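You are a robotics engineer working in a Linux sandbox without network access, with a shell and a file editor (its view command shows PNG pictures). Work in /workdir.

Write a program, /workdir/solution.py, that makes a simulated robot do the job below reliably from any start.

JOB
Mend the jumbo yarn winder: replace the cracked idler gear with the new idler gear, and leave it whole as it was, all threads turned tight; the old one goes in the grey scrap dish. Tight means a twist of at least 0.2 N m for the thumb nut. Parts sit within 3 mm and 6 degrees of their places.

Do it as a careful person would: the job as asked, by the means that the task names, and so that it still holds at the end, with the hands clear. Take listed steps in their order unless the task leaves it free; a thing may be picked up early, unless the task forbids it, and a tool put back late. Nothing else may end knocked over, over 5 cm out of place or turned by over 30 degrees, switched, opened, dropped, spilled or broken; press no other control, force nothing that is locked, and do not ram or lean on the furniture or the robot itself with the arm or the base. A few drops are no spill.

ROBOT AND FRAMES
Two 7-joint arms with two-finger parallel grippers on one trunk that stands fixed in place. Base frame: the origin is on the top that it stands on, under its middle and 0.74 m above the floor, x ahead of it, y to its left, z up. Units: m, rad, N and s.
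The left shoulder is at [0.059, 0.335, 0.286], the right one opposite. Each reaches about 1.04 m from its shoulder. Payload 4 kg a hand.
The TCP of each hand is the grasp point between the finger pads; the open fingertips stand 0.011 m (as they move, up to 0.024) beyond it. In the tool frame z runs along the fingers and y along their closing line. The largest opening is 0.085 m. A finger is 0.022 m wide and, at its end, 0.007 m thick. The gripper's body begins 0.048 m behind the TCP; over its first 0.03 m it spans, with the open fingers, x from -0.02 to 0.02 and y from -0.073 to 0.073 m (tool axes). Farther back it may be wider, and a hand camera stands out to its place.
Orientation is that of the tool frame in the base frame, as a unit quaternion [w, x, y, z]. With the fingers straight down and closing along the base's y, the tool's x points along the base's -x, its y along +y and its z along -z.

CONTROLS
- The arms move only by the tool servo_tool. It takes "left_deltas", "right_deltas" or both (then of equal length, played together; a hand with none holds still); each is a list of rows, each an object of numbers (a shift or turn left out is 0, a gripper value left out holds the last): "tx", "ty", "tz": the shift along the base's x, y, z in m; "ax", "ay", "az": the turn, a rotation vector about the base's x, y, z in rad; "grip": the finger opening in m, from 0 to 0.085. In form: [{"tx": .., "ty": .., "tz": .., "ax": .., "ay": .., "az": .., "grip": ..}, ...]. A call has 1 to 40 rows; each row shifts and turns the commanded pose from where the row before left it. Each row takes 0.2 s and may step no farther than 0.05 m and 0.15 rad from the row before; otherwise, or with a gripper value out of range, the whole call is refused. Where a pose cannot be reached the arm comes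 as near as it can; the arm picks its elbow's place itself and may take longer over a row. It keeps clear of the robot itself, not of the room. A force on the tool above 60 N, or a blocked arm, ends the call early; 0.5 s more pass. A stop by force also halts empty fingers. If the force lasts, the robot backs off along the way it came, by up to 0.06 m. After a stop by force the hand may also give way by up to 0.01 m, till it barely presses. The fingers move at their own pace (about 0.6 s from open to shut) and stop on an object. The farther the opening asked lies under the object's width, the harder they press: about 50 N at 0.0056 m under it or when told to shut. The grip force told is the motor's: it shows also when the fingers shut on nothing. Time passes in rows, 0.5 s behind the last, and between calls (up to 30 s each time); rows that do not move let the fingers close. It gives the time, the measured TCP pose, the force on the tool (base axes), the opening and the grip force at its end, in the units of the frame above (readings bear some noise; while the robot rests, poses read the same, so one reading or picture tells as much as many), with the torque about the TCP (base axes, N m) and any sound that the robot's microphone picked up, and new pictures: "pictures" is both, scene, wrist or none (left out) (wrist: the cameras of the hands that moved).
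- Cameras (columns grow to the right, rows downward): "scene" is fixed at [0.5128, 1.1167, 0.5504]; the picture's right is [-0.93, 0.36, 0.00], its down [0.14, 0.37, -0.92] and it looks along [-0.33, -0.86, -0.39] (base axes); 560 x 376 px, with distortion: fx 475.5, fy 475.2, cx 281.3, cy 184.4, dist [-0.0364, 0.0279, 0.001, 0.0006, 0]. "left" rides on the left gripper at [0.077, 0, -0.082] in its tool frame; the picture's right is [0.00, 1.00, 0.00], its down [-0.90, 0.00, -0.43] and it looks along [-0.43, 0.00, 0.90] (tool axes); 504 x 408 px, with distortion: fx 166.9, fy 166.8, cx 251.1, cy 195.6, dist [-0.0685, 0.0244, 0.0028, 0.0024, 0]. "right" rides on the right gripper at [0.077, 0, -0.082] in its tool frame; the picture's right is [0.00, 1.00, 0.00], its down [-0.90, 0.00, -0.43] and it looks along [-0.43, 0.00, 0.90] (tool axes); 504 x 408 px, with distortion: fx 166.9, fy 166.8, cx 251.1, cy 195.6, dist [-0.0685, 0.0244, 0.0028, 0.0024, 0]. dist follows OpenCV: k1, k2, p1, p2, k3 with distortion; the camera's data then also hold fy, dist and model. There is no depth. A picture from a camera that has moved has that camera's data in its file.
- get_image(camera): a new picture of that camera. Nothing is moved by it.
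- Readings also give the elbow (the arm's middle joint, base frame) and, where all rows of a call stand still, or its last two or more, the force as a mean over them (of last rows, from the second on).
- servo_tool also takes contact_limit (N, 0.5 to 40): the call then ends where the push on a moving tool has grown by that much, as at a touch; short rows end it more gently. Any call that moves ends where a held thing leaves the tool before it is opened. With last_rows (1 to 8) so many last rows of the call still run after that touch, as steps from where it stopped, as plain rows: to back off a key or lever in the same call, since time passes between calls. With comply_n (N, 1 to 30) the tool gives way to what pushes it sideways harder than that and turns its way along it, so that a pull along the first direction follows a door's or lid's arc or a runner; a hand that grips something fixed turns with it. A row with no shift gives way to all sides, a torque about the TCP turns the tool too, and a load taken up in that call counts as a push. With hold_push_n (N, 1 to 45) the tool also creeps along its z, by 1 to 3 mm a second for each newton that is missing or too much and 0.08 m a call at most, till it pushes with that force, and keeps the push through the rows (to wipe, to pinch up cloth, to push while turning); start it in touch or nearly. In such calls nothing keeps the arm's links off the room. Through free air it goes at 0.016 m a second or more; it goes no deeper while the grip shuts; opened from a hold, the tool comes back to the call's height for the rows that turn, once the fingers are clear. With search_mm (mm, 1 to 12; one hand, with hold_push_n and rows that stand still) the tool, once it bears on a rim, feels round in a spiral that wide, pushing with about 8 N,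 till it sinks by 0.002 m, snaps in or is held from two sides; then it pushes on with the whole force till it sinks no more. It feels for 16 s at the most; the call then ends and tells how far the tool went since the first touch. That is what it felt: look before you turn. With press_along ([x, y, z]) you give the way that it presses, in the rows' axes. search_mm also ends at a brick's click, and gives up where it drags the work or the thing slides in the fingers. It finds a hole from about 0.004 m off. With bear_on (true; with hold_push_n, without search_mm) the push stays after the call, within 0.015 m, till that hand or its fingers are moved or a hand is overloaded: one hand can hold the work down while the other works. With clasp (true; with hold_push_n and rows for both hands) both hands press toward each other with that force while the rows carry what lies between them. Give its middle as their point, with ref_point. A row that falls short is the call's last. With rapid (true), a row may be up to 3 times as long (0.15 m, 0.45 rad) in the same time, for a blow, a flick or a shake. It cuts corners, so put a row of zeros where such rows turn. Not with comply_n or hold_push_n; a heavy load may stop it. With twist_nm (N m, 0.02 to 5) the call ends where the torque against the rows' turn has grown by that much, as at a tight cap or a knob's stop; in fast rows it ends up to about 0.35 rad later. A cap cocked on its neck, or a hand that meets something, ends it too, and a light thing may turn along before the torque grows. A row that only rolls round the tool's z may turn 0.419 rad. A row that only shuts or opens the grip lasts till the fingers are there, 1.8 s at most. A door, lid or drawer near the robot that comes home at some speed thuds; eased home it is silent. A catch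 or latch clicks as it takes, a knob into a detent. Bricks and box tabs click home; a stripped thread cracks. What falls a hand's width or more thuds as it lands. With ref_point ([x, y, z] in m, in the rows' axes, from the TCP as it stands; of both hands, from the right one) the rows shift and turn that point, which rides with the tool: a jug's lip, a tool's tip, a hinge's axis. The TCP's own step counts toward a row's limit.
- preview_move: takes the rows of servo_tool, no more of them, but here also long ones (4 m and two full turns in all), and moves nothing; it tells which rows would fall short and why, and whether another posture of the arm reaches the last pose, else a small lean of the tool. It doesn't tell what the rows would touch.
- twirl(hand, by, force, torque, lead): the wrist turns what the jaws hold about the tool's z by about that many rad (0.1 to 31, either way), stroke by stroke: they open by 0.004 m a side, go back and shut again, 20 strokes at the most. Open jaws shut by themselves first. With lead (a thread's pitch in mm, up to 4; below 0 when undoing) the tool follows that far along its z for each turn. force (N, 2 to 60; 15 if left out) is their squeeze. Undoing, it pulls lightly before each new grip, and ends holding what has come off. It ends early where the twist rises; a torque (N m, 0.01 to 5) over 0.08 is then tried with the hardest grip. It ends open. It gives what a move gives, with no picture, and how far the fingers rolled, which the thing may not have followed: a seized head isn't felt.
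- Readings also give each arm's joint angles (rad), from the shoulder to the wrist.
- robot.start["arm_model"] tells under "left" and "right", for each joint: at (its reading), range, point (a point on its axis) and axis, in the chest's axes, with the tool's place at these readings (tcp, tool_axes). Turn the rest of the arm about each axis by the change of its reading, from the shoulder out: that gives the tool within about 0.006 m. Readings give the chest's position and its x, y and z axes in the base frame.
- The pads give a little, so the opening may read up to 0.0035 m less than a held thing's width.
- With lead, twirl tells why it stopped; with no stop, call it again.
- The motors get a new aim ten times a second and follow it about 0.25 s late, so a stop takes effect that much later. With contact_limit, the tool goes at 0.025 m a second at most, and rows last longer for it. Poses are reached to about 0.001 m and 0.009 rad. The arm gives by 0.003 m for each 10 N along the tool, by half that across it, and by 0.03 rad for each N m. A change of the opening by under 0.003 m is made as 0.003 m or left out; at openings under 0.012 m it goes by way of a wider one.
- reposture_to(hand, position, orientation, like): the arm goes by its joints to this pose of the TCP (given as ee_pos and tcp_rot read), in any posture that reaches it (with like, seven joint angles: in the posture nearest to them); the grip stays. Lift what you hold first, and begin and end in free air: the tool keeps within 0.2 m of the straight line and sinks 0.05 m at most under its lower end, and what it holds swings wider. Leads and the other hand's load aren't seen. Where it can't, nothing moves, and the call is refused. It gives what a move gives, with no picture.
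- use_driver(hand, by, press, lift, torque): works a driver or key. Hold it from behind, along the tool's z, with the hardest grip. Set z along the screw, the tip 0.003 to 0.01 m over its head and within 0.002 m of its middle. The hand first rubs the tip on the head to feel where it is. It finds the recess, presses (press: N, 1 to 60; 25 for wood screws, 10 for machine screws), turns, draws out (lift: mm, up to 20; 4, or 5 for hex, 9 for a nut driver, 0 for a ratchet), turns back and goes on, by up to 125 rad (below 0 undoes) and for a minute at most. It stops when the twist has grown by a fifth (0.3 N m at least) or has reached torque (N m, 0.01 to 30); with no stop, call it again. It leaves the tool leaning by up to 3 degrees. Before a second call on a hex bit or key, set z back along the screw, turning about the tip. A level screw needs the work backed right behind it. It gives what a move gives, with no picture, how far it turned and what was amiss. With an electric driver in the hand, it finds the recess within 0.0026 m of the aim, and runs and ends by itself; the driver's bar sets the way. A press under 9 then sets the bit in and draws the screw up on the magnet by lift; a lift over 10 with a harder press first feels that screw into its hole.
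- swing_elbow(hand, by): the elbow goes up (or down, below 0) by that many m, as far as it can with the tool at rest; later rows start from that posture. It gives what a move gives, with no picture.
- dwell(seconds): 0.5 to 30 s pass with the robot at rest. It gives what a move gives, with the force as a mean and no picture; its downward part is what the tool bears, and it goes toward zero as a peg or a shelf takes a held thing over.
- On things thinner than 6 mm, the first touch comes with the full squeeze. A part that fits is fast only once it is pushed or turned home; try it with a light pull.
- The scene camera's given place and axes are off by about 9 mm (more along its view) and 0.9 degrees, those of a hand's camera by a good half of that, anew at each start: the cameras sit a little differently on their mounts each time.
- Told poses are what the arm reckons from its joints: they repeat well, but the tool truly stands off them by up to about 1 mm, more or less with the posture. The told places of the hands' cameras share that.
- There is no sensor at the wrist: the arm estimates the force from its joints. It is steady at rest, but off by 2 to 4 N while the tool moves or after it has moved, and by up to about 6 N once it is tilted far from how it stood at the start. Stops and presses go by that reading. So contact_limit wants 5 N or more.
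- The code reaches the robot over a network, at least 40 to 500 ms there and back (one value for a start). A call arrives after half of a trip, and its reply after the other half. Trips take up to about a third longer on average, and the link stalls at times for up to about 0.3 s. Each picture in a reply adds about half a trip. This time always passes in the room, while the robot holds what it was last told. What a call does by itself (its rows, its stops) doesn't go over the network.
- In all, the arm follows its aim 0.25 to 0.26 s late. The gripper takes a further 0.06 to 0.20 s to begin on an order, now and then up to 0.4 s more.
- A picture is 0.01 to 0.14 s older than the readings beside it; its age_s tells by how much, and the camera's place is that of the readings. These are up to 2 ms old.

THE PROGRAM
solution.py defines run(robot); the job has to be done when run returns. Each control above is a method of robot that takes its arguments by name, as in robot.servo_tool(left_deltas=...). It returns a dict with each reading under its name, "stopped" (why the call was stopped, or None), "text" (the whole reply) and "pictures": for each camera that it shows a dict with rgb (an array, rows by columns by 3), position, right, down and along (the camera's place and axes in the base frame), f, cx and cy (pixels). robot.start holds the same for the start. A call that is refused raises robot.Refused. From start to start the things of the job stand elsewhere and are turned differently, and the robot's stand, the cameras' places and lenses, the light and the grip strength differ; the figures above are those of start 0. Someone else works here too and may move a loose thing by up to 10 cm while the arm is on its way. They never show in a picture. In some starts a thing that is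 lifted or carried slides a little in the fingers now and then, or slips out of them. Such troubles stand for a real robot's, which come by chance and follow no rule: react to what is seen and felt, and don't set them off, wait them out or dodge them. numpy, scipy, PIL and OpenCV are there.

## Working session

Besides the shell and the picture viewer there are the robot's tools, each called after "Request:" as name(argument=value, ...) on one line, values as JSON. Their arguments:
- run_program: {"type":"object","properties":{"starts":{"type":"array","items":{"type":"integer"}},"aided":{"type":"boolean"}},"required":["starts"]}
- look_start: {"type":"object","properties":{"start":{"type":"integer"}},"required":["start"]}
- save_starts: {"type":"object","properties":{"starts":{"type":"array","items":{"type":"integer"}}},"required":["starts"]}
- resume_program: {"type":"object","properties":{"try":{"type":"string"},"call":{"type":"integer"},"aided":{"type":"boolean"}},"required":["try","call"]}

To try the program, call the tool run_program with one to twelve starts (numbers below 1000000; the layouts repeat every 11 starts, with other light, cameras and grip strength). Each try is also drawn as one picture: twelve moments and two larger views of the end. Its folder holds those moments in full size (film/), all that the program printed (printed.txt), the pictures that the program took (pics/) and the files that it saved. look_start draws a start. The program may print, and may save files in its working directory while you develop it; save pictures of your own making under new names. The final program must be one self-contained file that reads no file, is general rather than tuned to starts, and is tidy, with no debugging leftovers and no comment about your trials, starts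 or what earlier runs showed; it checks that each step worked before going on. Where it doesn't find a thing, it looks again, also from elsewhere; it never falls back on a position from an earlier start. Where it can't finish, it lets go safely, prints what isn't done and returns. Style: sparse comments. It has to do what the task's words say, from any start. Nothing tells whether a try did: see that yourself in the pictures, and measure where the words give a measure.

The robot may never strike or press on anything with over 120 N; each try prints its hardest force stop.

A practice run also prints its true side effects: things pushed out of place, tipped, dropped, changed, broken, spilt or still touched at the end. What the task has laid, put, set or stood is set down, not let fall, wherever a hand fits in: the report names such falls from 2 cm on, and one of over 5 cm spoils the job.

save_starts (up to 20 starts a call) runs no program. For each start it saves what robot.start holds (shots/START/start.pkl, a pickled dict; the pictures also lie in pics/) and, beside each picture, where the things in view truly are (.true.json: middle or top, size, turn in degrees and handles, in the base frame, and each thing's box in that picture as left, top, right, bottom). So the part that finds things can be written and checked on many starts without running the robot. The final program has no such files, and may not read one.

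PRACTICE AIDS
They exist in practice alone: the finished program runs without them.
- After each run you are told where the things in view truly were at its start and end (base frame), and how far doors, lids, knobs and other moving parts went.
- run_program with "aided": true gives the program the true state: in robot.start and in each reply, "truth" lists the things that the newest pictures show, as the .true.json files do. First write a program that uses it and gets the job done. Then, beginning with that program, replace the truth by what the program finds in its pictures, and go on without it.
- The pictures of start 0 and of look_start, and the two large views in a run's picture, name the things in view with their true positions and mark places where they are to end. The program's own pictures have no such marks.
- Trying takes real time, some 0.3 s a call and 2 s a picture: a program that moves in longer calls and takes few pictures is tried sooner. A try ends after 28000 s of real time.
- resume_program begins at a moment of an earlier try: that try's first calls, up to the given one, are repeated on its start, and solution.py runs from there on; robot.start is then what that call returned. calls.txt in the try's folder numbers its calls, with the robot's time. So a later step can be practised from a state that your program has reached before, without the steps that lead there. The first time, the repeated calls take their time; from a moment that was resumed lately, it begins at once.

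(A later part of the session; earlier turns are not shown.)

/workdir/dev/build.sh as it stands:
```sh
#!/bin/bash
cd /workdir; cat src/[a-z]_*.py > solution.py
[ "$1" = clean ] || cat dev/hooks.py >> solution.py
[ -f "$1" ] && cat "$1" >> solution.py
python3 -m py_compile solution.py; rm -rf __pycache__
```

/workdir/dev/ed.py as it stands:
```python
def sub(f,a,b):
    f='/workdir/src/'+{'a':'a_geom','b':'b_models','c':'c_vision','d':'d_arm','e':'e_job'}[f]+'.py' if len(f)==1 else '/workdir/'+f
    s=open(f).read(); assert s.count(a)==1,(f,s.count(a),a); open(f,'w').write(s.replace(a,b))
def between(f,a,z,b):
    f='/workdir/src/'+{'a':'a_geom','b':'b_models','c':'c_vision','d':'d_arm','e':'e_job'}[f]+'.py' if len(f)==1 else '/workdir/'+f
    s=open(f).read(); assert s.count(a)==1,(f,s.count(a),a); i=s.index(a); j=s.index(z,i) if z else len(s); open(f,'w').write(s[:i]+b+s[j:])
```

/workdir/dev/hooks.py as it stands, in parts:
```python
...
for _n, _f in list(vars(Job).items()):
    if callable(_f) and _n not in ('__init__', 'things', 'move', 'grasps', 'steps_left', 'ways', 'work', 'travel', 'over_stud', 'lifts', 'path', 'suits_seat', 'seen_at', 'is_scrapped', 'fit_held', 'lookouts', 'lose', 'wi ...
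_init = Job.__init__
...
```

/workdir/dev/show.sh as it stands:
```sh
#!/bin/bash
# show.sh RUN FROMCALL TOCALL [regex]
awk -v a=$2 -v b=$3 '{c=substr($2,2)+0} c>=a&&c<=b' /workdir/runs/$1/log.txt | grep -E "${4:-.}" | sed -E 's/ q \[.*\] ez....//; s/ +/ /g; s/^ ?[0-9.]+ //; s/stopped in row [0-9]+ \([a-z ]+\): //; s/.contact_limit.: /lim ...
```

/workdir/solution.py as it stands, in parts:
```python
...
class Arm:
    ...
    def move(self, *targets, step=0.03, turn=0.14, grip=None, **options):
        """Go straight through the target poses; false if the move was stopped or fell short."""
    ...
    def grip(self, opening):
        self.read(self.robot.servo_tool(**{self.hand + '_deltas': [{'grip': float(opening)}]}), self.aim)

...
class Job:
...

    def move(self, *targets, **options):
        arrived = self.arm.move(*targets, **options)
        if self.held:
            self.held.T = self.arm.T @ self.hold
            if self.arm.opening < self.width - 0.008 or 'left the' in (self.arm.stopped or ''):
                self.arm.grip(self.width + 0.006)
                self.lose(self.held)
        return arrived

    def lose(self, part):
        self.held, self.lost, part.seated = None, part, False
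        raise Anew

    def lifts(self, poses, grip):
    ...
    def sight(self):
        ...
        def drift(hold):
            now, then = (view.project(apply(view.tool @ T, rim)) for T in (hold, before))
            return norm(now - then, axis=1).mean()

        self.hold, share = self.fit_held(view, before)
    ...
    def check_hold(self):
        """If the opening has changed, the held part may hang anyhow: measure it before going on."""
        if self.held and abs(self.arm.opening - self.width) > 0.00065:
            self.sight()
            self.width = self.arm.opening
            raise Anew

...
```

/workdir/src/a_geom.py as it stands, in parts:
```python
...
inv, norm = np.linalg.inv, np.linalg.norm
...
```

```bash
cd /workdir && W=190 dev/show.sh 069_start608 141 148 | grep -v check_hold; W=190 dev/show.sh 069_start603 264 275 | grep -v check_hold
```

```text
c141 . servo 13 (420.1 186.8 94.2 y121.0 t0.2) w27.2 g37 F [0.7, -1.3, -2.1] Tz -0.1 
c141 > nut_lifts 
c141 > ease (420.0 187.1 102.0 y120.9 t0.1) 0.001 7.5 
c142 . servo 8 {lim7.5} (420.5 187.5 102.3 y120.7 t0.1) w27.2 g37 F [0.6, -0.1, -1.8] Tz -0.18 
c142 < ease 0.0007246 
c142 < nut_lifts True 
c142 > take_hold thumb nut (0.4 0.1 28.2 y31.1 t0.2) 
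c143 look 17 (420.2 187.9 102.0 y120.8 t0.1)
c143 fit thumb nut [v17] (420.1 188.3 73.8 y89.8 t0.3) -> (420.4 187.6 73.9 y89.8 t0.3) share 0.96 TRUE d=[ 0.5 -0.4 -1.1] y-139 t0 
c143 > park 
c143 > free_spot thumb nut (-0.2 0.0 -0.0 y0.0 t0.0) 0.0131 [] 
c143 < free_spot (479.8 374.9 0.0 y43.1 t0.0) 
c143 > gets_to (479.9 375.3 48.1 y74.1 t0.2) 
c143 # carry thumb nut len 327 top 91 rows 21
c144 . servo 14 (526.8 378.8 40.1 y106.4 t0.4) w27.2 g37 F [-0.3, -0.2, -1.9] Tz -0.01 
c145 . swing 0 {'by': 0.25} (526.7 378.9 39.9 y106.5 t0.2) w0.0 g29 F [0.4, -1.0, -1.1] Tz -0.01 left hand out of reach, approached as far as the arm can: row 1
c145 > sight 
c146 look 18 (526.3 378.9 39.7 y106.6 t0.1)
c146 # OFF thumb nut held [ 0.6 1.5 -11.6] tool [ 1.3 1. 11.6] tilt 0 believed 0 v18
c146 fit thumb nut [v18] (526.4 378.5 11.6 y75.5 t0.1) -> (526.4 378.5 11.6 y75.5 t0.1) share 0.00 TRUE d=[-0.6 -1.5 11.6] y-160 t0 
c146 search 54 0.38 (527.0 380.1 3.5 y74.2 t18.1)
c146 fit thumb nut [v18] (527.0 380.1 3.5 y74.2 t18.1) -> (527.2 379.5 3.9 y74.3 t17.8) share 0.00 TRUE d=[ 0.9 -2.9 3.5] y-160 t0 
c146 < sight v18 hold [-0.4 -0. 28.1][ 0. 0. -0.]
c146 # slid
c146 !! gets_to Anew()
c146 !! park Anew()
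c146 !! put_aside Anew()
c146 > attempt park 
c146 # step 5 call 146
c146 > park 
c146 > free_spot thumb nut (-0.2 0.0 -0.0 y0.0 t0.0) 0.0131 [] 
c146 < free_spot (479.9 374.8 0.0 y66.0 t0.0) 
c146 > gets_to (479.8 375.3 48.1 y97.1 t0.2) 
c146 # carry thumb nut len 49 top 20 rows 8
c147 . servo 8 (526.3 378.8 39.8 y106.5 t0.2) w0.0 g30 F [0.5, -0.8, -1.2] Tz -0.02 the held thing left the tool; the commanded pose is now the measured one
c148 . servo 1 (526.3 378.9 40.0 y106.5 t0.2) w6.1 g0 F [0.3, -1.1, -0.8] Tz -0.04 
c148 !! gets_to Anew()
c148 !! park Anew()
c148 > attempt recover 
c148 # step 6 call 148
c148 > recover 
c148 > rise 0.25 
c264 . servo 14 (271.5 719.0 56.9 y-85.2 t0.3) w30.0 g43 F [-1.7, -0.3, 1.0] Tz 0.08 
c265 . servo 11 (220.8 566.6 116.0 y-90.2 t0.0) w30.0 g43 F [0.2, 1.4, 0.8] Tz 0.07 
c265 < gets_to True 
c265 > aim_at_seat (0.0 0.0 50.0 y0.0 t0.0) 
c265 > sight 
c266 look 52 (220.7 566.7 115.7 y-90.1 t0.1)
c266 # OFF gear bridge held [-0.7 0.1 -1.7] tool [-0.1 0.7 1.7] tilt 5 believed 0 v52
c266 fit gear bridge [v52] (220.8 535.6 90.5 y90.1 t0.2) -> (220.6 534.4 90.2 y90.1 t0.1) share 0.62 TRUE d=[ 0.6 -1.3 1.4] y90 t5 
c266 search 54 0.55 (220.8 535.6 87.3 y90.1 t5.8)
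c266 fit gear bridge [v52] (220.8 535.6 87.3 y90.1 t5.8) -> (220.6 536.0 87.4 y90.2 t4.5) share 0.90 TRUE d=[ 0.5 -0.2 0.5] y90 t5 
c266 < sight v52 hold [32.2 0. 25.6][ 0. -0. 0.]
c266 # slid
c266 !! aim_at_seat Anew()
c266 !! insert Anew()
c266 !! fit_bridge Anew()
c266 > attempt park 
c266 # step 13 call 266
c266 > park 
c266 > free_spot gear bridge (-15.9 0.1 -0.3 y0.0 t0.0) 0.065 [] 
c266 < free_spot (143.1 786.1 -0.3 y146.4 t0.0) 
c266 > gets_to (116.4 804.1 45.2 y-33.8 t0.1) 
c266 # carry gear bridge len 382 top 91 rows 23
c267 . servo 14 (218.1 773.8 54.7 y-73.1 t0.1) w30.0 g43 F [-0.4, -0.2, 0.2] Tz 0.07 
c268 . servo 9 (116.5 804.5 45.6 y-33.8 t0.3) w30.0 g43 F [-0.2, 0.4, -0.5] Tz -0.06 
c268 < gets_to True 
c268 > sight 
c269 look 53 (116.4 804.3 45.4 y-34.0 t0.3)
c269 fit gear bridge [v53] (143.2 786.1 19.9 y146.2 t0.2) -> (143.1 786.3 19.9 y146.2 t0.1) share 0.42 TRUE d=[ 0.9 -0.2 2.1] y146 t8 
c269 search 54 0.62 (140.6 788.3 13.6 y146.2 t5.8)
c269 fit gear bridge [v53] (140.6 788.3 13.6 y146.2 t5.8) -> (141.3 787.5 14.6 y146.3 t7.5) share 0.98 TRUE d=[-0.1 0.4 0. ] y146 t8 
c269 < sight v53 hold [29.9 -0. 30.9][ 0. -5.7296 0. ]
c269 # slid
c269 !! park Anew()
c269 > attempt park 
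c269 # step 14 call 269
c269 > park 
c269 > free_spot gear bridge (-15.9 0.1 -0.3 y0.0 t0.0) 0.065 [] 
c269 < free_spot (143.1 786.1 -0.3 y146.4 t0.0) 
c269 > gets_to (115.1 805.0 46.2 y-33.8 t7.7) 
c269 # carry gear bridge len 5 top 20 rows 5
c270 . servo 5 (115.6 804.1 45.5 y-33.6 t7.6) w30.0 g43 F [-1.3, 0.6, 1.4] Tz 0.04 
c270 < gets_to True 
c270 > sight 
c271 look 54 (114.8 804.2 46.0 y-33.5 t7.7)
c271 fit gear bridge [v54] (143.0 785.6 19.4 y146.7 t0.3) -> (143.0 785.5 19.5 y146.7 t0.3) share 0.98 TRUE d=[-0.3 -0.2 -0.2] y147 t0 
c271 search 54 0.65 (143.0 785.6 19.4 y146.7 t0.3)
c271 fit gear bridge [v54] (143.0 785.6 19.4 y146.7 t0.3) -> (143.0 785.5 19.5 y146.7 t0.3) share 0.98 TRUE d=[-0.3 -0.2 -0.2] y147 t0 
c271 < sight v54 hold [30. 0. 30.8][ 0. -5.7296 0. ]
c271 # slid
c271 > set_down (115.0 805.1 26.2 y-33.8 t7.8) 
c272 . servo 1 (115.2 805.3 45.6 y-34.1 t7.8) w30.0 g43 F [-0.9, 0.9, 0.6] Tz 0.04 
c272 > ease (115.0 805.1 18.2 y-33.8 t7.8) 0.002 6 
c273 . servo 14 {lim6} (115.1 805.7 26.2 y-34.0 t7.7) w30.0 g43 F [-1.7, 0.3, 0.6] Tz 0.05 the force on the tool changed by as much as was asked; the commanded pose now lies on the row's lin
c273 < ease 0.008046 
c273 > let_go 
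c274 . servo 1 (115.0 805.7 26.2 y-34.0 t7.7) w42.0 g0 F [-1.7, 0.3, 0.2] Tz 0.05 
c275 . servo 7 (114.8 805.4 91.5 y-33.9 t7.7) w42.0 g0 F [-0.7, 1.4, -0.2] Tz 0.0 
c275 > confirm gear bridge 
```

```bash
cd /workdir && cat > dev/_e.py <<'EOF'
from ed import *
between('e', "    def move(self, *targets, **options):", "    def lose(self, part):", '''    def move(self, *targets, **options):
        arrived = self.arm.move(*targets, **options)
        self.follow_held()
        return arrived

    def follow_held(self):
        if self.held:
            self.held.T = self.arm.T @ self.hold
            if self.arm.opening < self.width - 0.008 or 'left the' in (self.arm.stopped or ''):
                self.arm.grip(self.width + 0.006)
                self.lose(self.held)

''')
sub('e', '''        if self.held and abs(self.arm.opening - self.width) > 0.00065:
''', '''        self.follow_held()
        if self.held and abs(self.arm.opening - self.width) > 0.00065:
''')
sub('e', "            return norm(now - then, axis=1).mean()\n", "            return norm(now - then, axis=1).sum() / max(len(rim), 1)\n")
sub('dev/hooks.py', "'things', 'move', 'grasps',", "'things', 'move', 'follow_held', 'grasps',")
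EOF
dev/py dev/_e.py; cat src/a_geom.py; dev/build.sh clean; wc solution.py; awk 'length>120' solution.py; grep -n -i "truth\|pickle\|open(" solution.py; python3 -m pyflakes solution.py 2>&1 | head
```

```text
"""Replace the cracked idler gear of the jumbo yarn winder."""
from contextlib import suppress
from copy import copy
from itertools import product

import cv2
import numpy as np
from scipy.sparse import csr_matrix
from scipy.sparse.csgraph import dijkstra
from scipy.spatial import ConvexHull
from scipy.spatial.transform import Rotation

UP = np.array([0.0, 0.0, 1.0])


class Failed(Exception):
    pass


class Hemmed(Failed):
    """The hand has no room to take a part."""

    def __init__(self, part):
        super().__init__(f'the hand does not get at the {part.name}')
        self.part = part


class Anew(Exception):
    """A part has got away or does not sit right in the fingers: the step has to begin again."""


# ---------------------------------------------------------------- poses

def pose(shift=(0, 0, 0), turn=(0, 0, 0)):
    T = np.eye(4)
    T[:3, :3] = Rotation.from_rotvec(turn).as_matrix()
    T[:3, 3] = shift
    return T


def flat(x=0.0, y=0.0, z=0.0, yaw=0.0):
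    return pose((x, y, z), (0, 0, yaw))


def apply(T, points):
    return np.asarray(points, float) @ T[:3, :3].T + T[:3, 3]


def rotvec(T):
    return Rotation.from_matrix(T[:3, :3]).as_rotvec()


def yaw_of(T):
    return np.arctan2(T[1, 0], T[0, 0])


def tilt_of(T):
    return np.arccos(np.clip(T[2, 2], -1, 1))


def apart(A, B):
    return norm(A[:3, 3] - B[:3, 3])


def wrap(angle, period=2 * np.pi):
    return (angle + period / 2) % period - period / 2


def heading(angle):
    return np.array([np.cos(angle), np.sin(angle), 0.0])


def unit(v):
    return v / np.maximum(np.linalg.norm(v, axis=-1, keepdims=True), 1e-12)


def best_of(scored):
    return max(scored, key=lambda option: option[0])


def best_first(scored):
    return sorted(scored, key=lambda option: -option[0])


inv, norm = np.linalg.inv, np.linalg.norm
UPSIDE_DOWN, END_TO_END = pose(turn=(np.pi, 0, 0)), pose(turn=(np.pi / 2, 0, 0))


# ---------------------------------------------------------------- shapes

def drum(radius, z0, z1, x=0.0, y=0.0, top=None, sides=24):
    a = np.arange(sides) * 2 * np.pi / sides
    return np.array([(x + r * np.cos(t), y + r * np.sin(t), z)
                     for r, z in ((radius, z0), (top or radius, z1)) for t in a])


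def slab(x0, x1, y0, y1, z0, z1, corner=0.0):
    return np.vstack([drum(corner, z0, z1, x, y, sides=16)
                      for x in (x0 + corner, x1 - corner) for y in (y0 + corner, y1 - corner)])


def cog(count, root, tip, z0, z1, paint, flank=(0.0021, 0.0019, 0.0008)):
    edge = zip((root - 0.001, (root + tip) / 2, tip), flank)
    tooth = np.array([(r, s * w, z) for r, w in edge for s in (-1, 1) for z in (z0, z1)])
    teeth = [apply(flat(yaw=2 * np.pi * k / count), tooth) for k in range(count)]
    return [(solid, paint) for solid in teeth + [drum(root, z0, z1, sides=2 * count)]]


class Shape:
    """A rigid thing as a union of convex, painted solids."""

    def __init__(self, solids):
        self.solids = solids
        self.paints = np.array([paint for _, paint in solids])
        self.corners = np.vstack([points for points, _ in solids])
        planes, ends, sides, owner = [], [], [], []
        for k, (points, _) in enumerate(solids):
            hull = ConvexHull(points)
            planes.append(np.unique(hull.equations.round(7), axis=0))
            for j in range(3):
                other = hull.neighbors[:, j]
                sharp = (other > np.arange(len(other))) & (norm(hull.equations - hull.equations[other], axis=1) > 1e-6)
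                ends.append(points[np.delete(hull.simplices, j, 1)][sharp])
                sides.append(np.stack([hull.equations, hull.equations[other]], 1)[sharp])
                owner += [k] * sharp.sum()
        self.first = np.cumsum([0] + [len(p) for p in planes[:-1]])
        self.planes, self.ends, self.sides = np.vstack(planes), np.vstack(ends), np.vstack(sides)
        self.owner = np.array(owner)

    def cloud(self):
        """Points spread over the solids, close enough to test them against a map of heights."""
        middles = np.array([points.mean(0) for points, _ in self.solids])[self.owner]
        rims = np.linspace(self.ends[:, 0], self.ends[:, 1], 8)
        points = np.vstack([*rims, *((rims + middles) / 2)])
        kept = np.unique((points / 0.006).round(), axis=0, return_index=True)[1]
        return np.unique(np.vstack([points[kept], self.corners]), axis=0)

    def distance(self, points):
        """About how far the nearest of the points lies outside; below zero inside."""
        return np.maximum.reduceat(points @ self.planes[:, :3].T + self.planes[:, 3], self.first, 1).min()

    def crossings(self, eye, points, margin):
        """Per ray and solid: whether it is hit, and the share of the way to the point at which it is entered."""
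        height = self.planes @ np.r_[eye, 1] - margin
        rate = (points - eye) @ self.planes[:, :3].T
        share = -height / np.where(np.abs(rate) < 1e-12, 1e-12, rate)
        enter = np.maximum.reduceat(np.where(rate < -1e-12, share, 0), self.first, 1)
        leave = np.minimum.reduceat(np.where(rate < -1e-12, np.inf, share), self.first, 1)
        return enter < leave, enter

    def silhouette(self, eye, spacing):
        """Points on the rims of the solids as seen from eye, with their outward ways and solids."""
        facing = self.sides @ np.r_[eye, 1] > 0
        rim = np.flatnonzero(facing[:, 0] != facing[:, 1])
        a, b = self.ends[rim, 0], self.ends[rim, 1]
        out = np.cross(unit(a - eye), b - a)
        run = np.r_[0, np.cumsum(norm(out, axis=1))]
        at = np.arange(spacing / 2, run[-1], spacing)
        k = np.searchsorted(run, at) - 1
        out = unit(out) * np.sign((out * self.sides[rim, :, :3].sum(1)).sum(1))[:, None]
        share = (at - run[k]) / (run[k + 1] - run[k])
        return a[k] + share[:, None] * (b - a)[k], out[k], self.owner[rim[k]]


class Thing:
    """A shape at the pose T. It looks the same after 1 / folds of a turn."""

    def __init__(self, name, shape, T=None, folds=1):
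        self.name, self.shape, self.T, self.folds = name, shape, T, folds
        self.paint = shape.paints[0]
        self.radius = norm(shape.corners[:, :2], axis=1).max()
        self.height = shape.corners[:, 2].max()
        self.fine_turn = min(0.005 / self.radius, np.pi / 2 / folds)
        self.seated = False

    def at(self, T):
        twin = copy(self)
        twin.T = T
        return twin


class Part(Thing):
    """A thing to be handled.

    Upright, the TCP takes it at grasp (in its own frame), the jaws closing along its y on width. Lying otherwise, it
    is taken across a waist: a frame and the width along its y. It is free of the winder once it is rise above its
    seat. The rough shape leaves out what is too fine to search for."""

    def __init__(self, name, shape, seat, folds, grasp, width, rise, waists, rough=None, is_round=True):
        super().__init__(name, shape, folds=folds)
        self.seat, self.grasp, self.width, self.rise = seat, grasp, width, rise
        self.waists, self.rough, self.is_round = waists, rough or shape, is_round
        self.cloud = shape.cloud()
        self.middle = self.cloud.mean(0)
        self.size = norm(self.cloud - self.middle, axis=1).max()

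    def centre(self):
        return apply(self.T, self.middle)

    def stands(self):
        return tilt_of(self.T) < 0.25 and abs(self.T[2, 3]) < 0.006
 1777 10689 90945 solution.py
python3.13: No module named pyflakes
```

```bash
cd /workdir && cp solution.py dev/final_070.py && rm -rf dev/src_070 && cp -r src dev/src_070 && dev/py -c "import solution" && echo ok
```

```text
ok
```

Request:
run_program(starts=[3000,3001,3002,3003,3004,3005,3006,3007,3008,3009,3010,3011])

```text
start 3000: the program ran to its end; ended at 1145 s after 529 calls; force stops 0; side effects: none; picture: runs/070_start3000/film.png
truly, at the start (base frame, m): crank wheel middle [0.22, 0.45, 0.054], turned 90.0 degrees; spindle gear middle [0.22, 0.583, 0.05], turned 108.0 degrees; idler gear middle [0.165, 0.276, 0.014], turned -75.0 degrees; gear bridge middle [0.22, 0.561, 0.055], turned 90.0 degrees; winding head middle [0.22, 0.584, 0.125], turned 108.0 degrees; axle cap middle [0.22, 0.45, 0.051], turned 90.0 degrees; thumb nut middle [0.27, 0.537, 0.068], turned 90.0 degrees; thumb nut middle [0.17, 0.537, 0.068], turned 90.0 degrees; cracked idler gear middle [0.218, 0.537, 0.035], turned 90.0 degrees; grey scrap dish top [0.22, 0.16, 0.003], turned 90.0 degrees; folded orange t-shirt middle [0.204, -0.143, 0.052], turned 90.0 degrees; winder leaflet middle [-0.137, 0.525, 0.133], turned 79.0 degrees; grey scrap dish middle [0.22, 0.16, 0.011], turned 90.0 degrees
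truly, at the end (base frame, m): crank wheel middle [0.22, 0.45, 0.054], turned 90.0 degrees; spindle gear middle [0.22, 0.583, 0.05], turned 108.0 degrees; idler gear middle [0.22, 0.537, 0.035], turned -159.0 degrees; gear bridge middle [0.22, 0.561, 0.055], turned 90.0 degrees; winding head middle [0.22, 0.584, 0.125], turned 108.0 degrees; axle cap middle [0.22, 0.45, 0.051], turned 90.0 degrees; thumb nut middle [0.27, 0.537, 0.068], turned -145.0 degrees; thumb nut middle [0.17, 0.537, 0.068], turned -152.0 degrees; cracked idler gear middle [0.219, 0.162, 0.018], turned 77.0 degrees; grey scrap dish top [0.22, 0.16, 0.003], turned 90.0 degrees; grey scrap dish middle [0.22, 0.16, 0.011], turned 90.0 degrees; folded orange t-shirt middle [0.204, -0.143, 0.052], turned 90.0 degrees; folded orange t-shirt middle [0.202, -0.15, 0.031], turned 91.0 degrees; folded orange t-shirt middle [0.214, -0.144, 0.01], turned 89.0 degrees

start 3001: the program ran to its end; ended at 933 s after 441 calls; force stops 0; side effects: none; picture: runs/070_start3001/film.png
truly, at the start (base frame, m): crank wheel middle [0.22, 0.45, 0.054], turned 90.0 degrees; idler gear middle [0.291, 0.29, 0.014], turned -136.0 degrees; gear bridge middle [0.22, 0.561, 0.055], turned 90.0 degrees; winding head middle [0.22, 0.584, 0.125], turned 108.0 degrees; axle cap middle [0.22, 0.45, 0.051], turned 90.0 degrees; thumb nut middle [0.27, 0.537, 0.068], turned 90.0 degrees; thumb nut middle [0.17, 0.537, 0.068], turned 90.0 degrees; cracked idler gear middle [0.218, 0.537, 0.035], turned 90.0 degrees; grey scrap dish top [0.22, 0.16, 0.003], turned 90.0 degrees; folded orange t-shirt middle [0.204, -0.143, 0.052], turned 90.0 degrees; grey scrap dish middle [0.22, 0.16, 0.011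], turned 90.0 degrees; folded orange t-shirt middle [0.202, -0.15, 0.031], turned 91.0 degrees
truly, at the end (base frame, m): crank wheel middle [0.22, 0.45, 0.054], turned 90.0 degrees; idler gear middle [0.22, 0.537, 0.035], turned 146.0 degrees; gear bridge middle [0.221, 0.561, 0.055], turned 90.0 degrees; winding head middle [0.22, 0.584, 0.125], turned 107.0 degrees; axle cap middle [0.22, 0.45, 0.051], turned 90.0 degrees; thumb nut middle [0.27, 0.537, 0.068], turned -144.0 degrees; thumb nut middle [0.17, 0.537, 0.068], turned -131.0 degrees; cracked idler gear middle [0.219, 0.161, 0.018], turned 76.0 degrees; grey scrap dish top [0.22, 0.16, 0.003], turned 90.0 degrees; grey scrap dish middle [0.22, 0.16, 0.011], turned 90.0 degrees; folded orange t-shirt middle [0.204, -0.143, 0.052], turned 90.0 degrees; folded orange t-shirt middle [0.202, -0.15, 0.031], turned 91.0 degrees; folded orange t-shirt middle [0.214, -0.144, 0.01], turned 89.0 degrees; winder leaflet middle [-0.155, 0.395, 0.133], turned 97.0 degrees

start 3002: the program ran to its end; ended at 873 s after 411 calls; force stops 0; side effects: none; picture: runs/070_start3002/film.png
truly, at the start (base frame, m): crank wheel middle [0.47, 0.1, 0.054], turned 90.0 degrees; spindle gear middle [0.47, 0.233, 0.05], turned 108.0 degrees; idler gear middle [0.363, -0.069, 0.014], turned -135.0 degrees; gear bridge middle [0.47, 0.211, 0.055], turned 90.0 degrees; winding head middle [0.47, 0.234, 0.125], turned 108.0 degrees; axle cap middle [0.47, 0.1, 0.051], turned 90.0 degrees; thumb nut middle [0.52, 0.187, 0.068], turned 90.0 degrees; thumb nut middle [0.42, 0.187, 0.068], turned 90.0 degrees; cracked idler gear middle [0.468, 0.187, 0.035], turned 90.0 degrees; grey scrap dish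 top [0.47, -0.19, 0.003], turned 90.0 degrees; winder leaflet middle [0.177, -0.051, 0.133], turned 85.0 degrees; grey scrap dish middle [0.47, -0.19, 0.011], turned 90.0 degrees
truly, at the end (base frame, m): crank wheel middle [0.47, 0.1, 0.054], turned 90.0 degrees; idler gear middle [0.47, 0.187, 0.035], turned 173.0 degrees; gear bridge middle [0.47, 0.211, 0.055], turned 90.0 degrees; winding head middle [0.47, 0.234, 0.125], turned 107.0 degrees; axle cap middle [0.47, 0.1, 0.051], turned 90.0 degrees; thumb nut middle [0.52, 0.187, 0.068], turned -164.0 degrees; thumb nut middle [0.42, 0.187, 0.068], turned -147.0 degrees; cracked idler gear middle [0.468, -0.189, 0.018], turned 71.0 degrees; grey scrap dish top [0.47, -0.19, 0.003], turned 90.0 degrees; grey scrap dish middle [0.47, -0.19, 0.011], turned 90.0 degrees; winder leaflet middle [0.177, -0.051, 0.133], turned 85.0 degrees; folded orange t-shirt middle [0.454, -0.493, 0.052], turned 90.0 degrees; folded orange t-shirt middle [0.452, -0.5, 0.031], turned 91.0 degrees; folded orange t-shirt middle [0.464, -0.494, 0.01], turned 89.0 degrees

start 3003: the program ran to its end; ended at 964 s after 437 calls; force stops 0; side effects: none; picture: runs/070_start3003/film.png
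truly, at the start (base frame, m): crank wheel middle [0.22, 0.45, 0.054], turned 90.0 degrees; spindle gear middle [0.22, 0.583, 0.05], turned 108.0 degrees; idler gear middle [0.165, 0.298, 0.014], turned -140.0 degrees; gear bridge middle [0.22, 0.561, 0.055], turned 90.0 degrees; winding head middle [0.22, 0.584, 0.125], turned 108.0 degrees; axle cap middle [0.22, 0.45, 0.051], turned 90.0 degrees; thumb nut middle [0.27, 0.537, 0.068], turned 90.0 degrees; thumb nut middle [0.17, 0.537, 0.068], turned 90.0 degrees; cracked idler gear middle [0.218, 0.537, 0.035], turned 90.0 degrees; grey scrap dish top [0.22, 0.16, 0.003], turned 90.0 degrees
truly, at the end (base frame, m): crank wheel middle [0.22, 0.45, 0.054], turned 90.0 degrees; spindle gear middle [0.22, 0.583, 0.05], turned 105.0 degrees; idler gear middle [0.22, 0.537, 0.035], turned 118.0 degrees; gear bridge middle [0.22, 0.561, 0.055], turned 90.0 degrees; winding head middle [0.22, 0.584, 0.125], turned 105.0 degrees; axle cap middle [0.22, 0.45, 0.051], turned 90.0 degrees; thumb nut middle [0.27, 0.537, 0.068], turned -147.0 degrees; thumb nut middle [0.17, 0.537, 0.068], turned 141.0 degrees; cracked idler gear middle [0.218, 0.161, 0.018], turned 77.0 degrees; grey scrap dish top [0.22, 0.16, 0.003], turned 90.0 degrees; grey scrap dish middle [0.22, 0.16, 0.011], turned 90.0 degrees; folded orange t-shirt middle [0.204, -0.143, 0.052], turned 90.0 degrees; folded orange t-shirt middle [0.202, -0.15, 0.031], turned 91.0 degrees; folded orange t-shirt middle [0.214, -0.144, 0.01], turned 89.0 degrees

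start 3004: the program ran to its end; ended at 1091 s after 496 calls; force stops 0; side effects: none; picture: runs/070_start3004/film.png
truly, at the start (base frame, m): crank wheel middle [0.198, -0.368, 0.054], turned -45.0 degrees; spindle gear middle [0.292, -0.462, 0.05], turned -27.0 degrees; idler gear middle [0.43, -0.353, 0.014], turned 147.0 degrees; gear bridge middle [0.277, -0.446, 0.055], turned -45.0 degrees; winding head middle [0.293, -0.462, 0.125], turned -27.0 degrees; axle cap middle [0.198, -0.368, 0.051], turned -45.0 degrees; thumb nut middle [0.224, -0.464, 0.068], turned -45.0 degrees; thumb nut middle [0.295, -0.393, 0.068], turned -45.0 degrees; cracked idler gear middle [0.261, -0.428, 0.035], turned -45.0 degrees; grey scrap dish top [0.11, -0.169, 0.003], turned 128.0 degrees; winder leaflet middle [0.379, 0.018, 0.133], turned -38.0 degrees
truly, at the end (base frame, m): crank wheel middle [0.198, -0.368, 0.054], turned -45.0 degrees; spindle gear middle [0.292, -0.462, 0.05], turned -28.0 degrees; idler gear middle [0.259, -0.429, 0.035], turned 93.0 degrees; gear bridge middle [0.277, -0.446, 0.055], turned -45.0 degrees; winding head middle [0.293, -0.462, 0.125], turned -28.0 degrees; axle cap middle [0.198, -0.368, 0.051], turned -45.0 degrees; thumb nut middle [0.224, -0.464, 0.068], turned 72.0 degrees; thumb nut middle [0.295, -0.393, 0.068], turned 83.0 degrees; cracked idler gear middle [0.111, -0.166, 0.018], turned 53.0 degrees; grey scrap dish top [0.11, -0.169, 0.003], turned 128.0 degrees; grey scrap dish middle [0.11, -0.169, 0.011], turned 128.0 degrees; winder leaflet middle [0.379, 0.018, 0.133], turned -38.0 degrees; folded orange t-shirt middle [-0.21, 0.063, 0.052], turned -45.0 degrees; folded orange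 t-shirt middle [-0.213, 0.069, 0.031], turned -44.0 degrees; folded orange t-shirt middle [-0.218, 0.056, 0.01], turned -46.0 degrees

start 3005: the program ran to its end; ended at 923 s after 418 calls; force stops 0; side effects: none; picture: runs/070_start3005/film.png
truly, at the start (base frame, m): crank wheel middle [0.22, 0.45, 0.054], turned 90.0 degrees; spindle gear middle [0.22, 0.583, 0.05], turned 108.0 degrees; idler gear middle [0.332, 0.287, 0.014], turned -119.0 degrees; gear bridge middle [0.22, 0.561, 0.055], turned 90.0 degrees; winding head middle [0.22, 0.584, 0.125], turned 108.0 degrees; axle cap middle [0.22, 0.45, 0.051], turned 90.0 degrees; thumb nut middle [0.27, 0.537, 0.068], turned 90.0 degrees; thumb nut middle [0.17, 0.537, 0.068], turned 90.0 degrees; cracked idler gear middle [0.218, 0.537, 0.035], turned 90.0 degrees; grey scrap dish top [0.202, 0.264, 0.003], turned 173.0 degrees; folded orange t-shirt middle [0.204, -0.143, 0.052], turned 90.0 degrees; folded orange t-shirt middle [0.202, -0.15, 0.031], turned 91.0 degrees
truly, at the end (base frame, m): crank wheel middle [0.22, 0.45, 0.054], turned 90.0 degrees; spindle gear middle [0.22, 0.583, 0.05], turned 107.0 degrees; idler gear middle [0.22, 0.537, 0.035], turned 145.0 degrees; gear bridge middle [0.22, 0.561, 0.055], turned 90.0 degrees; winding head middle [0.22, 0.584, 0.125], turned 107.0 degrees; axle cap middle [0.22, 0.45, 0.051], turned 90.0 degrees; thumb nut middle [0.27, 0.537, 0.068], turned -146.0 degrees; thumb nut middle [0.17, 0.537, 0.068], turned -130.0 degrees; cracked idler gear middle [0.203, 0.263, 0.018], turned 98.0 degrees; grey scrap dish top [0.202, 0.264, 0.003], turned 173.0 degrees; grey scrap dish middle [0.202, 0.264, 0.011], turned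 173.0 degrees; winder leaflet middle [-0.139, 0.387, 0.133], turned 95.0 degrees; folded orange t-shirt middle [0.204, -0.143, 0.052], turned 90.0 degrees

start 3006: the program ran to its end; ended at 810 s after 408 calls; force stops 0; side effects: none; picture: runs/070_start3006/film.png
truly, at the start (base frame, m): crank wheel middle [0.47, 0.1, 0.054], turned 90.0 degrees; spindle gear middle [0.47, 0.233, 0.05], turned 108.0 degrees; idler gear middle [0.353, -0.029, 0.014], turned 66.0 degrees; gear bridge middle [0.47, 0.211, 0.055], turned 90.0 degrees; winding head middle [0.47, 0.234, 0.125], turned 108.0 degrees; axle cap middle [0.47, 0.1, 0.051], turned 90.0 degrees; thumb nut middle [0.52, 0.187, 0.068], turned 90.0 degrees; thumb nut middle [0.42, 0.187, 0.068], turned 90.0 degrees; cracked idler gear middle [0.468, 0.187, 0.035], turned 90.0 degrees; grey scrap dish top [0.47, -0.19, 0.003], turned 90.0 degrees; winder leaflet middle [0.159, -0.019, 0.133], turned 90.0 degrees
truly, at the end (base frame, m): crank wheel middle [0.47, 0.1, 0.054], turned 90.0 degrees; idler gear middle [0.471, 0.187, 0.035], turned 35.0 degrees; gear bridge middle [0.47, 0.211, 0.055], turned 90.0 degrees; winding head middle [0.47, 0.234, 0.125], turned 107.0 degrees; thumb nut middle [0.52, 0.187, 0.068], turned -140.0 degrees; thumb nut middle [0.42, 0.187, 0.068], turned -145.0 degrees; cracked idler gear middle [0.469, -0.19, 0.018], turned 71.0 degrees; grey scrap dish top [0.47, -0.19, 0.003], turned 90.0 degrees; grey scrap dish middle [0.47, -0.19, 0.011], turned 90.0 degrees; winder leaflet middle [0.159, -0.019, 0.133], turned 90.0 degrees; folded orange t-shirt middle [0.454, -0.493, 0.052], turned 90.0 degrees; folded orange t-shirt middle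 [0.452, -0.5, 0.031], turned 91.0 degrees; folded orange t-shirt middle [0.464, -0.494, 0.01], turned 89.0 degrees

start 3007: the program ran to its end; ended at 1018 s after 480 calls; force stops 0; side effects: none; picture: runs/070_start3007/film.png
truly, at the start (base frame, m): crank wheel middle [0.22, 0.45, 0.054], turned 90.0 degrees; spindle gear middle [0.22, 0.583, 0.05], turned 108.0 degrees; idler gear middle [0.352, 0.373, 0.014], turned 50.0 degrees; gear bridge middle [0.22, 0.561, 0.055], turned 90.0 degrees; winding head middle [0.22, 0.584, 0.125], turned 108.0 degrees; axle cap middle [0.22, 0.45, 0.051], turned 90.0 degrees; thumb nut middle [0.27, 0.537, 0.068], turned 90.0 degrees; thumb nut middle [0.17, 0.537, 0.068], turned 90.0 degrees; cracked idler gear middle [0.218, 0.537, 0.035], turned 90.0 degrees; grey scrap dish top [0.274, 0.214, 0.003], turned -145.0 degrees; folded orange t-shirt middle [0.204, -0.143, 0.052], turned 90.0 degrees
truly, at the end (base frame, m): crank wheel middle [0.22, 0.45, 0.054], turned 90.0 degrees; spindle gear middle [0.22, 0.584, 0.05], turned 107.0 degrees; idler gear middle [0.22, 0.537, 0.035], turned 174.0 degrees; gear bridge middle [0.22, 0.561, 0.055], turned 90.0 degrees; winding head middle [0.22, 0.584, 0.125], turned 107.0 degrees; axle cap middle [0.22, 0.45, 0.051], turned 90.0 degrees; thumb nut middle [0.27, 0.537, 0.068], turned 175.0 degrees; cracked idler gear middle [0.27, 0.218, 0.018], turned 94.0 degrees; grey scrap dish top [0.274, 0.214, 0.003], turned -145.0 degrees; grey scrap dish middle [0.274, 0.214, 0.011], turned -145.0 degrees

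start 3008: the program ran to its end; ended at 926 s after 436 calls; force stops 0; side effects: none; picture: runs/070_start3008/film.png
truly, at the start (base frame, m): crank wheel middle [0.47, 0.1, 0.054], turned 90.0 degrees; spindle gear middle [0.47, 0.233, 0.05], turned 108.0 degrees; idler gear middle [0.422, -0.06, 0.014], turned 81.0 degrees; gear bridge middle [0.47, 0.211, 0.055], turned 90.0 degrees; winding head middle [0.47, 0.234, 0.125], turned 108.0 degrees; axle cap middle [0.47, 0.1, 0.051], turned 90.0 degrees; thumb nut middle [0.52, 0.187, 0.068], turned 90.0 degrees; thumb nut middle [0.42, 0.187, 0.068], turned 90.0 degrees; cracked idler gear middle [0.468, 0.187, 0.035], turned 90.0 degrees; grey scrap dish top [0.47, -0.19, 0.003], turned 90.0 degrees; winder leaflet middle [0.199, -0.017, 0.133], turned 102.0 degrees; grey scrap dish middle [0.47, -0.19, 0.011], turned 90.0 degrees
truly, at the end (base frame, m): crank wheel middle [0.47, 0.1, 0.054], turned 90.0 degrees; spindle gear middle [0.47, 0.233, 0.05], turned 107.0 degrees; idler gear middle [0.471, 0.187, 0.035], turned 35.0 degrees; gear bridge middle [0.47, 0.211, 0.055], turned 90.0 degrees; winding head middle [0.47, 0.234, 0.125], turned 107.0 degrees; axle cap middle [0.47, 0.1, 0.051], turned 90.0 degrees; thumb nut middle [0.52, 0.187, 0.068], turned -117.0 degrees; thumb nut middle [0.42, 0.187, 0.068], turned -140.0 degrees; cracked idler gear middle [0.469, -0.189, 0.018], turned 71.0 degrees; grey scrap dish top [0.47, -0.19, 0.003], turned 90.0 degrees; grey scrap dish middle [0.47, -0.19, 0.011], turned 90.0 degrees; winder leaflet middle [0.199, -0.017, 0.133], turned 102.0 degrees; folded orange t-shirt middle [0.454, -0.493, 0.052], turned 90.0 degrees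; folded orange t-shirt middle [0.452, -0.5, 0.031], turned 91.0 degrees; folded orange t-shirt middle [0.464, -0.494, 0.01], turned 89.0 degrees

start 3009: the program ran to its end; ended at 956 s after 451 calls; force stops 0; side effects: none; picture: runs/070_start3009/film.png
truly, at the start (base frame, m): crank wheel middle [0.22, 0.45, 0.054], turned 90.0 degrees; spindle gear middle [0.22, 0.583, 0.05], turned 108.0 degrees; idler gear middle [0.307, 0.287, 0.014], turned 43.0 degrees; gear bridge middle [0.22, 0.561, 0.055], turned 90.0 degrees; winding head middle [0.22, 0.584, 0.125], turned 108.0 degrees; axle cap middle [0.22, 0.45, 0.051], turned 90.0 degrees; thumb nut middle [0.27, 0.537, 0.068], turned 90.0 degrees; thumb nut middle [0.17, 0.537, 0.068], turned 90.0 degrees; cracked idler gear middle [0.218, 0.537, 0.035], turned 90.0 degrees; grey scrap dish top [0.172, 0.227, 0.003], turned -93.0 degrees; folded orange t-shirt middle [0.204, -0.143, 0.052], turned 90.0 degrees; folded orange t-shirt middle [0.202, -0.15, 0.031], turned 91.0 degrees; folded orange t-shirt middle [0.214, -0.144, 0.01], turned 89.0 degrees; grey scrap dish middle [0.172, 0.227, 0.011], turned -93.0 degrees
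truly, at the end (base frame, m): crank wheel middle [0.22, 0.45, 0.054], turned 90.0 degrees; spindle gear middle [0.22, 0.583, 0.05], turned 108.0 degrees; idler gear middle [0.22, 0.537, 0.035], turned -49.0 degrees; gear bridge middle [0.22, 0.561, 0.055], turned 90.0 degrees; winding head middle [0.22, 0.584, 0.125], turned 108.0 degrees; axle cap middle [0.22, 0.45, 0.051], turned 90.0 degrees; thumb nut middle [0.27, 0.537, 0.068], turned -139.0 degrees; thumb nut middle [0.17, 0.537, 0.068], turned -131.0 degrees; cracked idler gear middle [0.175, 0.224, 0.018], turned 83.0 degrees; grey scrap dish top [0.172, 0.227, 0.003], turned -93.0 degrees; grey scrap dish middle [0.172, 0.227, 0.011], turned -93.0 degrees; winder leaflet middle [-0.159, 0.457, 0.133], turned 81.0 degrees; folded orange t-shirt middle [0.204, -0.143, 0.052], turned 90.0 degrees; folded orange t-shirt middle [0.202, -0.15, 0.031], turned 91.0 degrees; folded orange t-shirt middle [0.214, -0.144, 0.01], turned 89.0 degrees

start 3010: the program ran to its end; ended at 1279 s after 555 calls; force stops 0; side effects: none; picture: runs/070_start3010/film.png
truly, at the start (base frame, m): crank wheel middle [0.47, 0.1, 0.054], turned 90.0 degrees; spindle gear middle [0.47, 0.233, 0.05], turned 108.0 degrees; idler gear middle [0.493, -0.069, 0.014], turned 147.0 degrees; gear bridge middle [0.47, 0.211, 0.055], turned 90.0 degrees; winding head middle [0.47, 0.234, 0.125], turned 108.0 degrees; axle cap middle [0.47, 0.1, 0.051], turned 90.0 degrees; thumb nut middle [0.52, 0.187, 0.068], turned 90.0 degrees; thumb nut middle [0.42, 0.187, 0.068], turned 90.0 degrees; cracked idler gear middle [0.468, 0.187, 0.035], turned 90.0 degrees; grey scrap dish top [0.47, -0.19, 0.003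], turned 90.0 degrees; winder leaflet middle [0.187, 0.025, 0.133], turned 98.0 degrees; grey scrap dish middle [0.47, -0.19, 0.011], turned 90.0 degrees
truly, at the end (base frame, m): crank wheel middle [0.47, 0.1, 0.054], turned 90.0 degrees; spindle gear middle [0.47, 0.233, 0.05], turned 108.0 degrees; idler gear middle [0.47, 0.187, 0.035], turned 90.0 degrees; gear bridge middle [0.47, 0.211, 0.055], turned 90.0 degrees; winding head middle [0.47, 0.234, 0.125], turned 108.0 degrees; axle cap middle [0.47, 0.1, 0.051], turned 90.0 degrees; thumb nut middle [0.52, 0.187, 0.068], turned -140.0 degrees; cracked idler gear middle [0.469, -0.186, 0.018], turned 71.0 degrees; grey scrap dish top [0.47, -0.19, 0.003], turned 90.0 degrees; grey scrap dish middle [0.47, -0.19, 0.011], turned 90.0 degrees; winder leaflet middle [0.187, 0.025, 0.133], turned 98.0 degrees; folded orange t-shirt middle [0.454, -0.493, 0.052], turned 90.0 degrees; folded orange t-shirt middle [0.452, -0.5, 0.031], turned 91.0 degrees; folded orange t-shirt middle [0.464, -0.494, 0.01], turned 89.0 degrees

start 3011: the program ran to its end; ended at 914 s after 437 calls; force stops 0; side effects: none; picture: runs/070_start3011/film.png
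truly, at the start (base frame, m): crank wheel middle [0.22, 0.45, 0.054], turned 90.0 degrees; spindle gear middle [0.22, 0.583, 0.05], turned 108.0 degrees; idler gear middle [0.166, 0.276, 0.014], turned -75.0 degrees; gear bridge middle [0.22, 0.561, 0.055], turned 90.0 degrees; winding head middle [0.22, 0.584, 0.125], turned 108.0 degrees; axle cap middle [0.22, 0.45, 0.051], turned 90.0 degrees; thumb nut middle [0.27, 0.537, 0.068], turned 90.0 degrees; thumb nut middle [0.17, 0.537, 0.068], turned 90.0 degrees; cracked idler gear middle [0.218, 0.537, 0.035], turned 90.0 degrees; grey scrap dish top [0.22, 0.16, 0.003], turned 90.0 degrees
truly, at the end (base frame, m): crank wheel middle [0.22, 0.45, 0.054], turned 90.0 degrees; idler gear middle [0.22, 0.536, 0.035], turned -159.0 degrees; gear bridge middle [0.22, 0.561, 0.055], turned 90.0 degrees; winding head middle [0.22, 0.584, 0.125], turned 107.0 degrees; axle cap middle [0.22, 0.45, 0.051], turned 90.0 degrees; thumb nut middle [0.27, 0.537, 0.068], turned -142.0 degrees; thumb nut middle [0.17, 0.537, 0.068], turned 6.0 degrees; cracked idler gear middle [0.219, 0.16, 0.018], turned 76.0 degrees; grey scrap dish top [0.22, 0.16, 0.003], turned 90.0 degrees; grey scrap dish middle [0.22, 0.16, 0.011], turned 90.0 degrees; folded orange t-shirt middle [0.204, -0.143, 0.052], turned 90.0 degrees; folded orange t-shirt middle [0.202, -0.15, 0.031], turned 91.0 degrees; folded orange t-shirt middle [0.214, -0.144, 0.01], turned 89.0 degrees
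```

```bash
cd /workdir && cat > dev/_t.py <<'EOF'
import cv2,glob,numpy as np,sys
rows=[]
for r in sys.argv[1:]:
    fs=sorted(glob.glob(f'runs/{r}/pics/*.png')); fs=[f for f in fs if 'scene' not in f][-6:-2]
    rows.append(np.hstack([cv2.resize(cv2.imread(f)[60:330,110:400],None,fx=1.3,fy=1.3) for f in fs]))
cv2.imwrite('/tmp/m.png',np.vstack(rows))
EOF
dev/py dev/_t.py 070_start3007 070_start3010; for r in runs/070*; do echo $r $(grep -c get_image $r/calls.txt) $(wc -c < $r/printed.txt); done
```

```text
runs/070_start3000 83 0
runs/070_start3001 65 0
runs/070_start3002 58 0
runs/070_start3003 63 0
runs/070_start3004 78 0
runs/070_start3005 58 0
runs/070_start3006 58 0
runs/070_start3007 76 0
runs/070_start3008 58 0
runs/070_start3009 68 0
runs/070_start3010 101 0
runs/070_start3011 63 0
```

View /tmp/m.png

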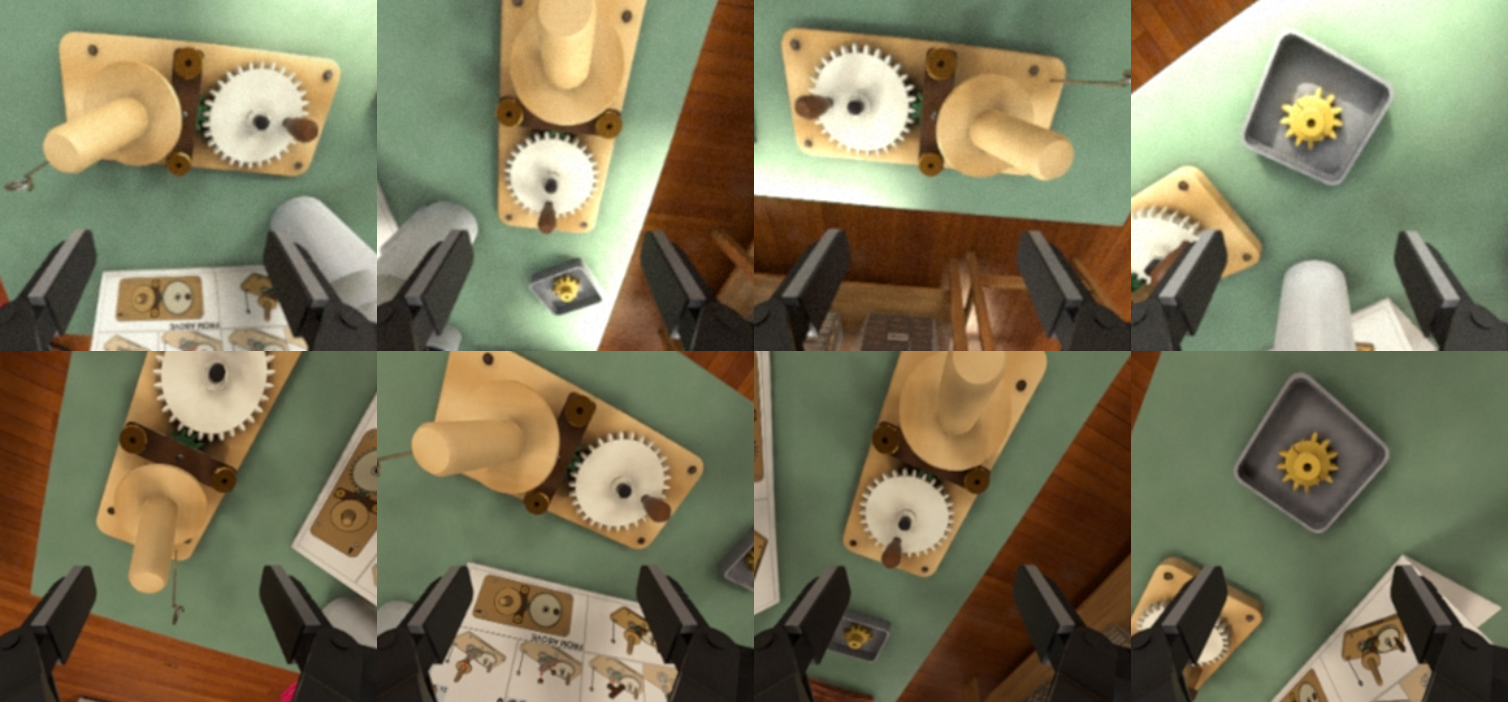

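```bash
cd /workdir && dev/build.sh && df -h /workdir | tail -1
```

```text
/dev/vda        252G   14G   68G  17% /
```

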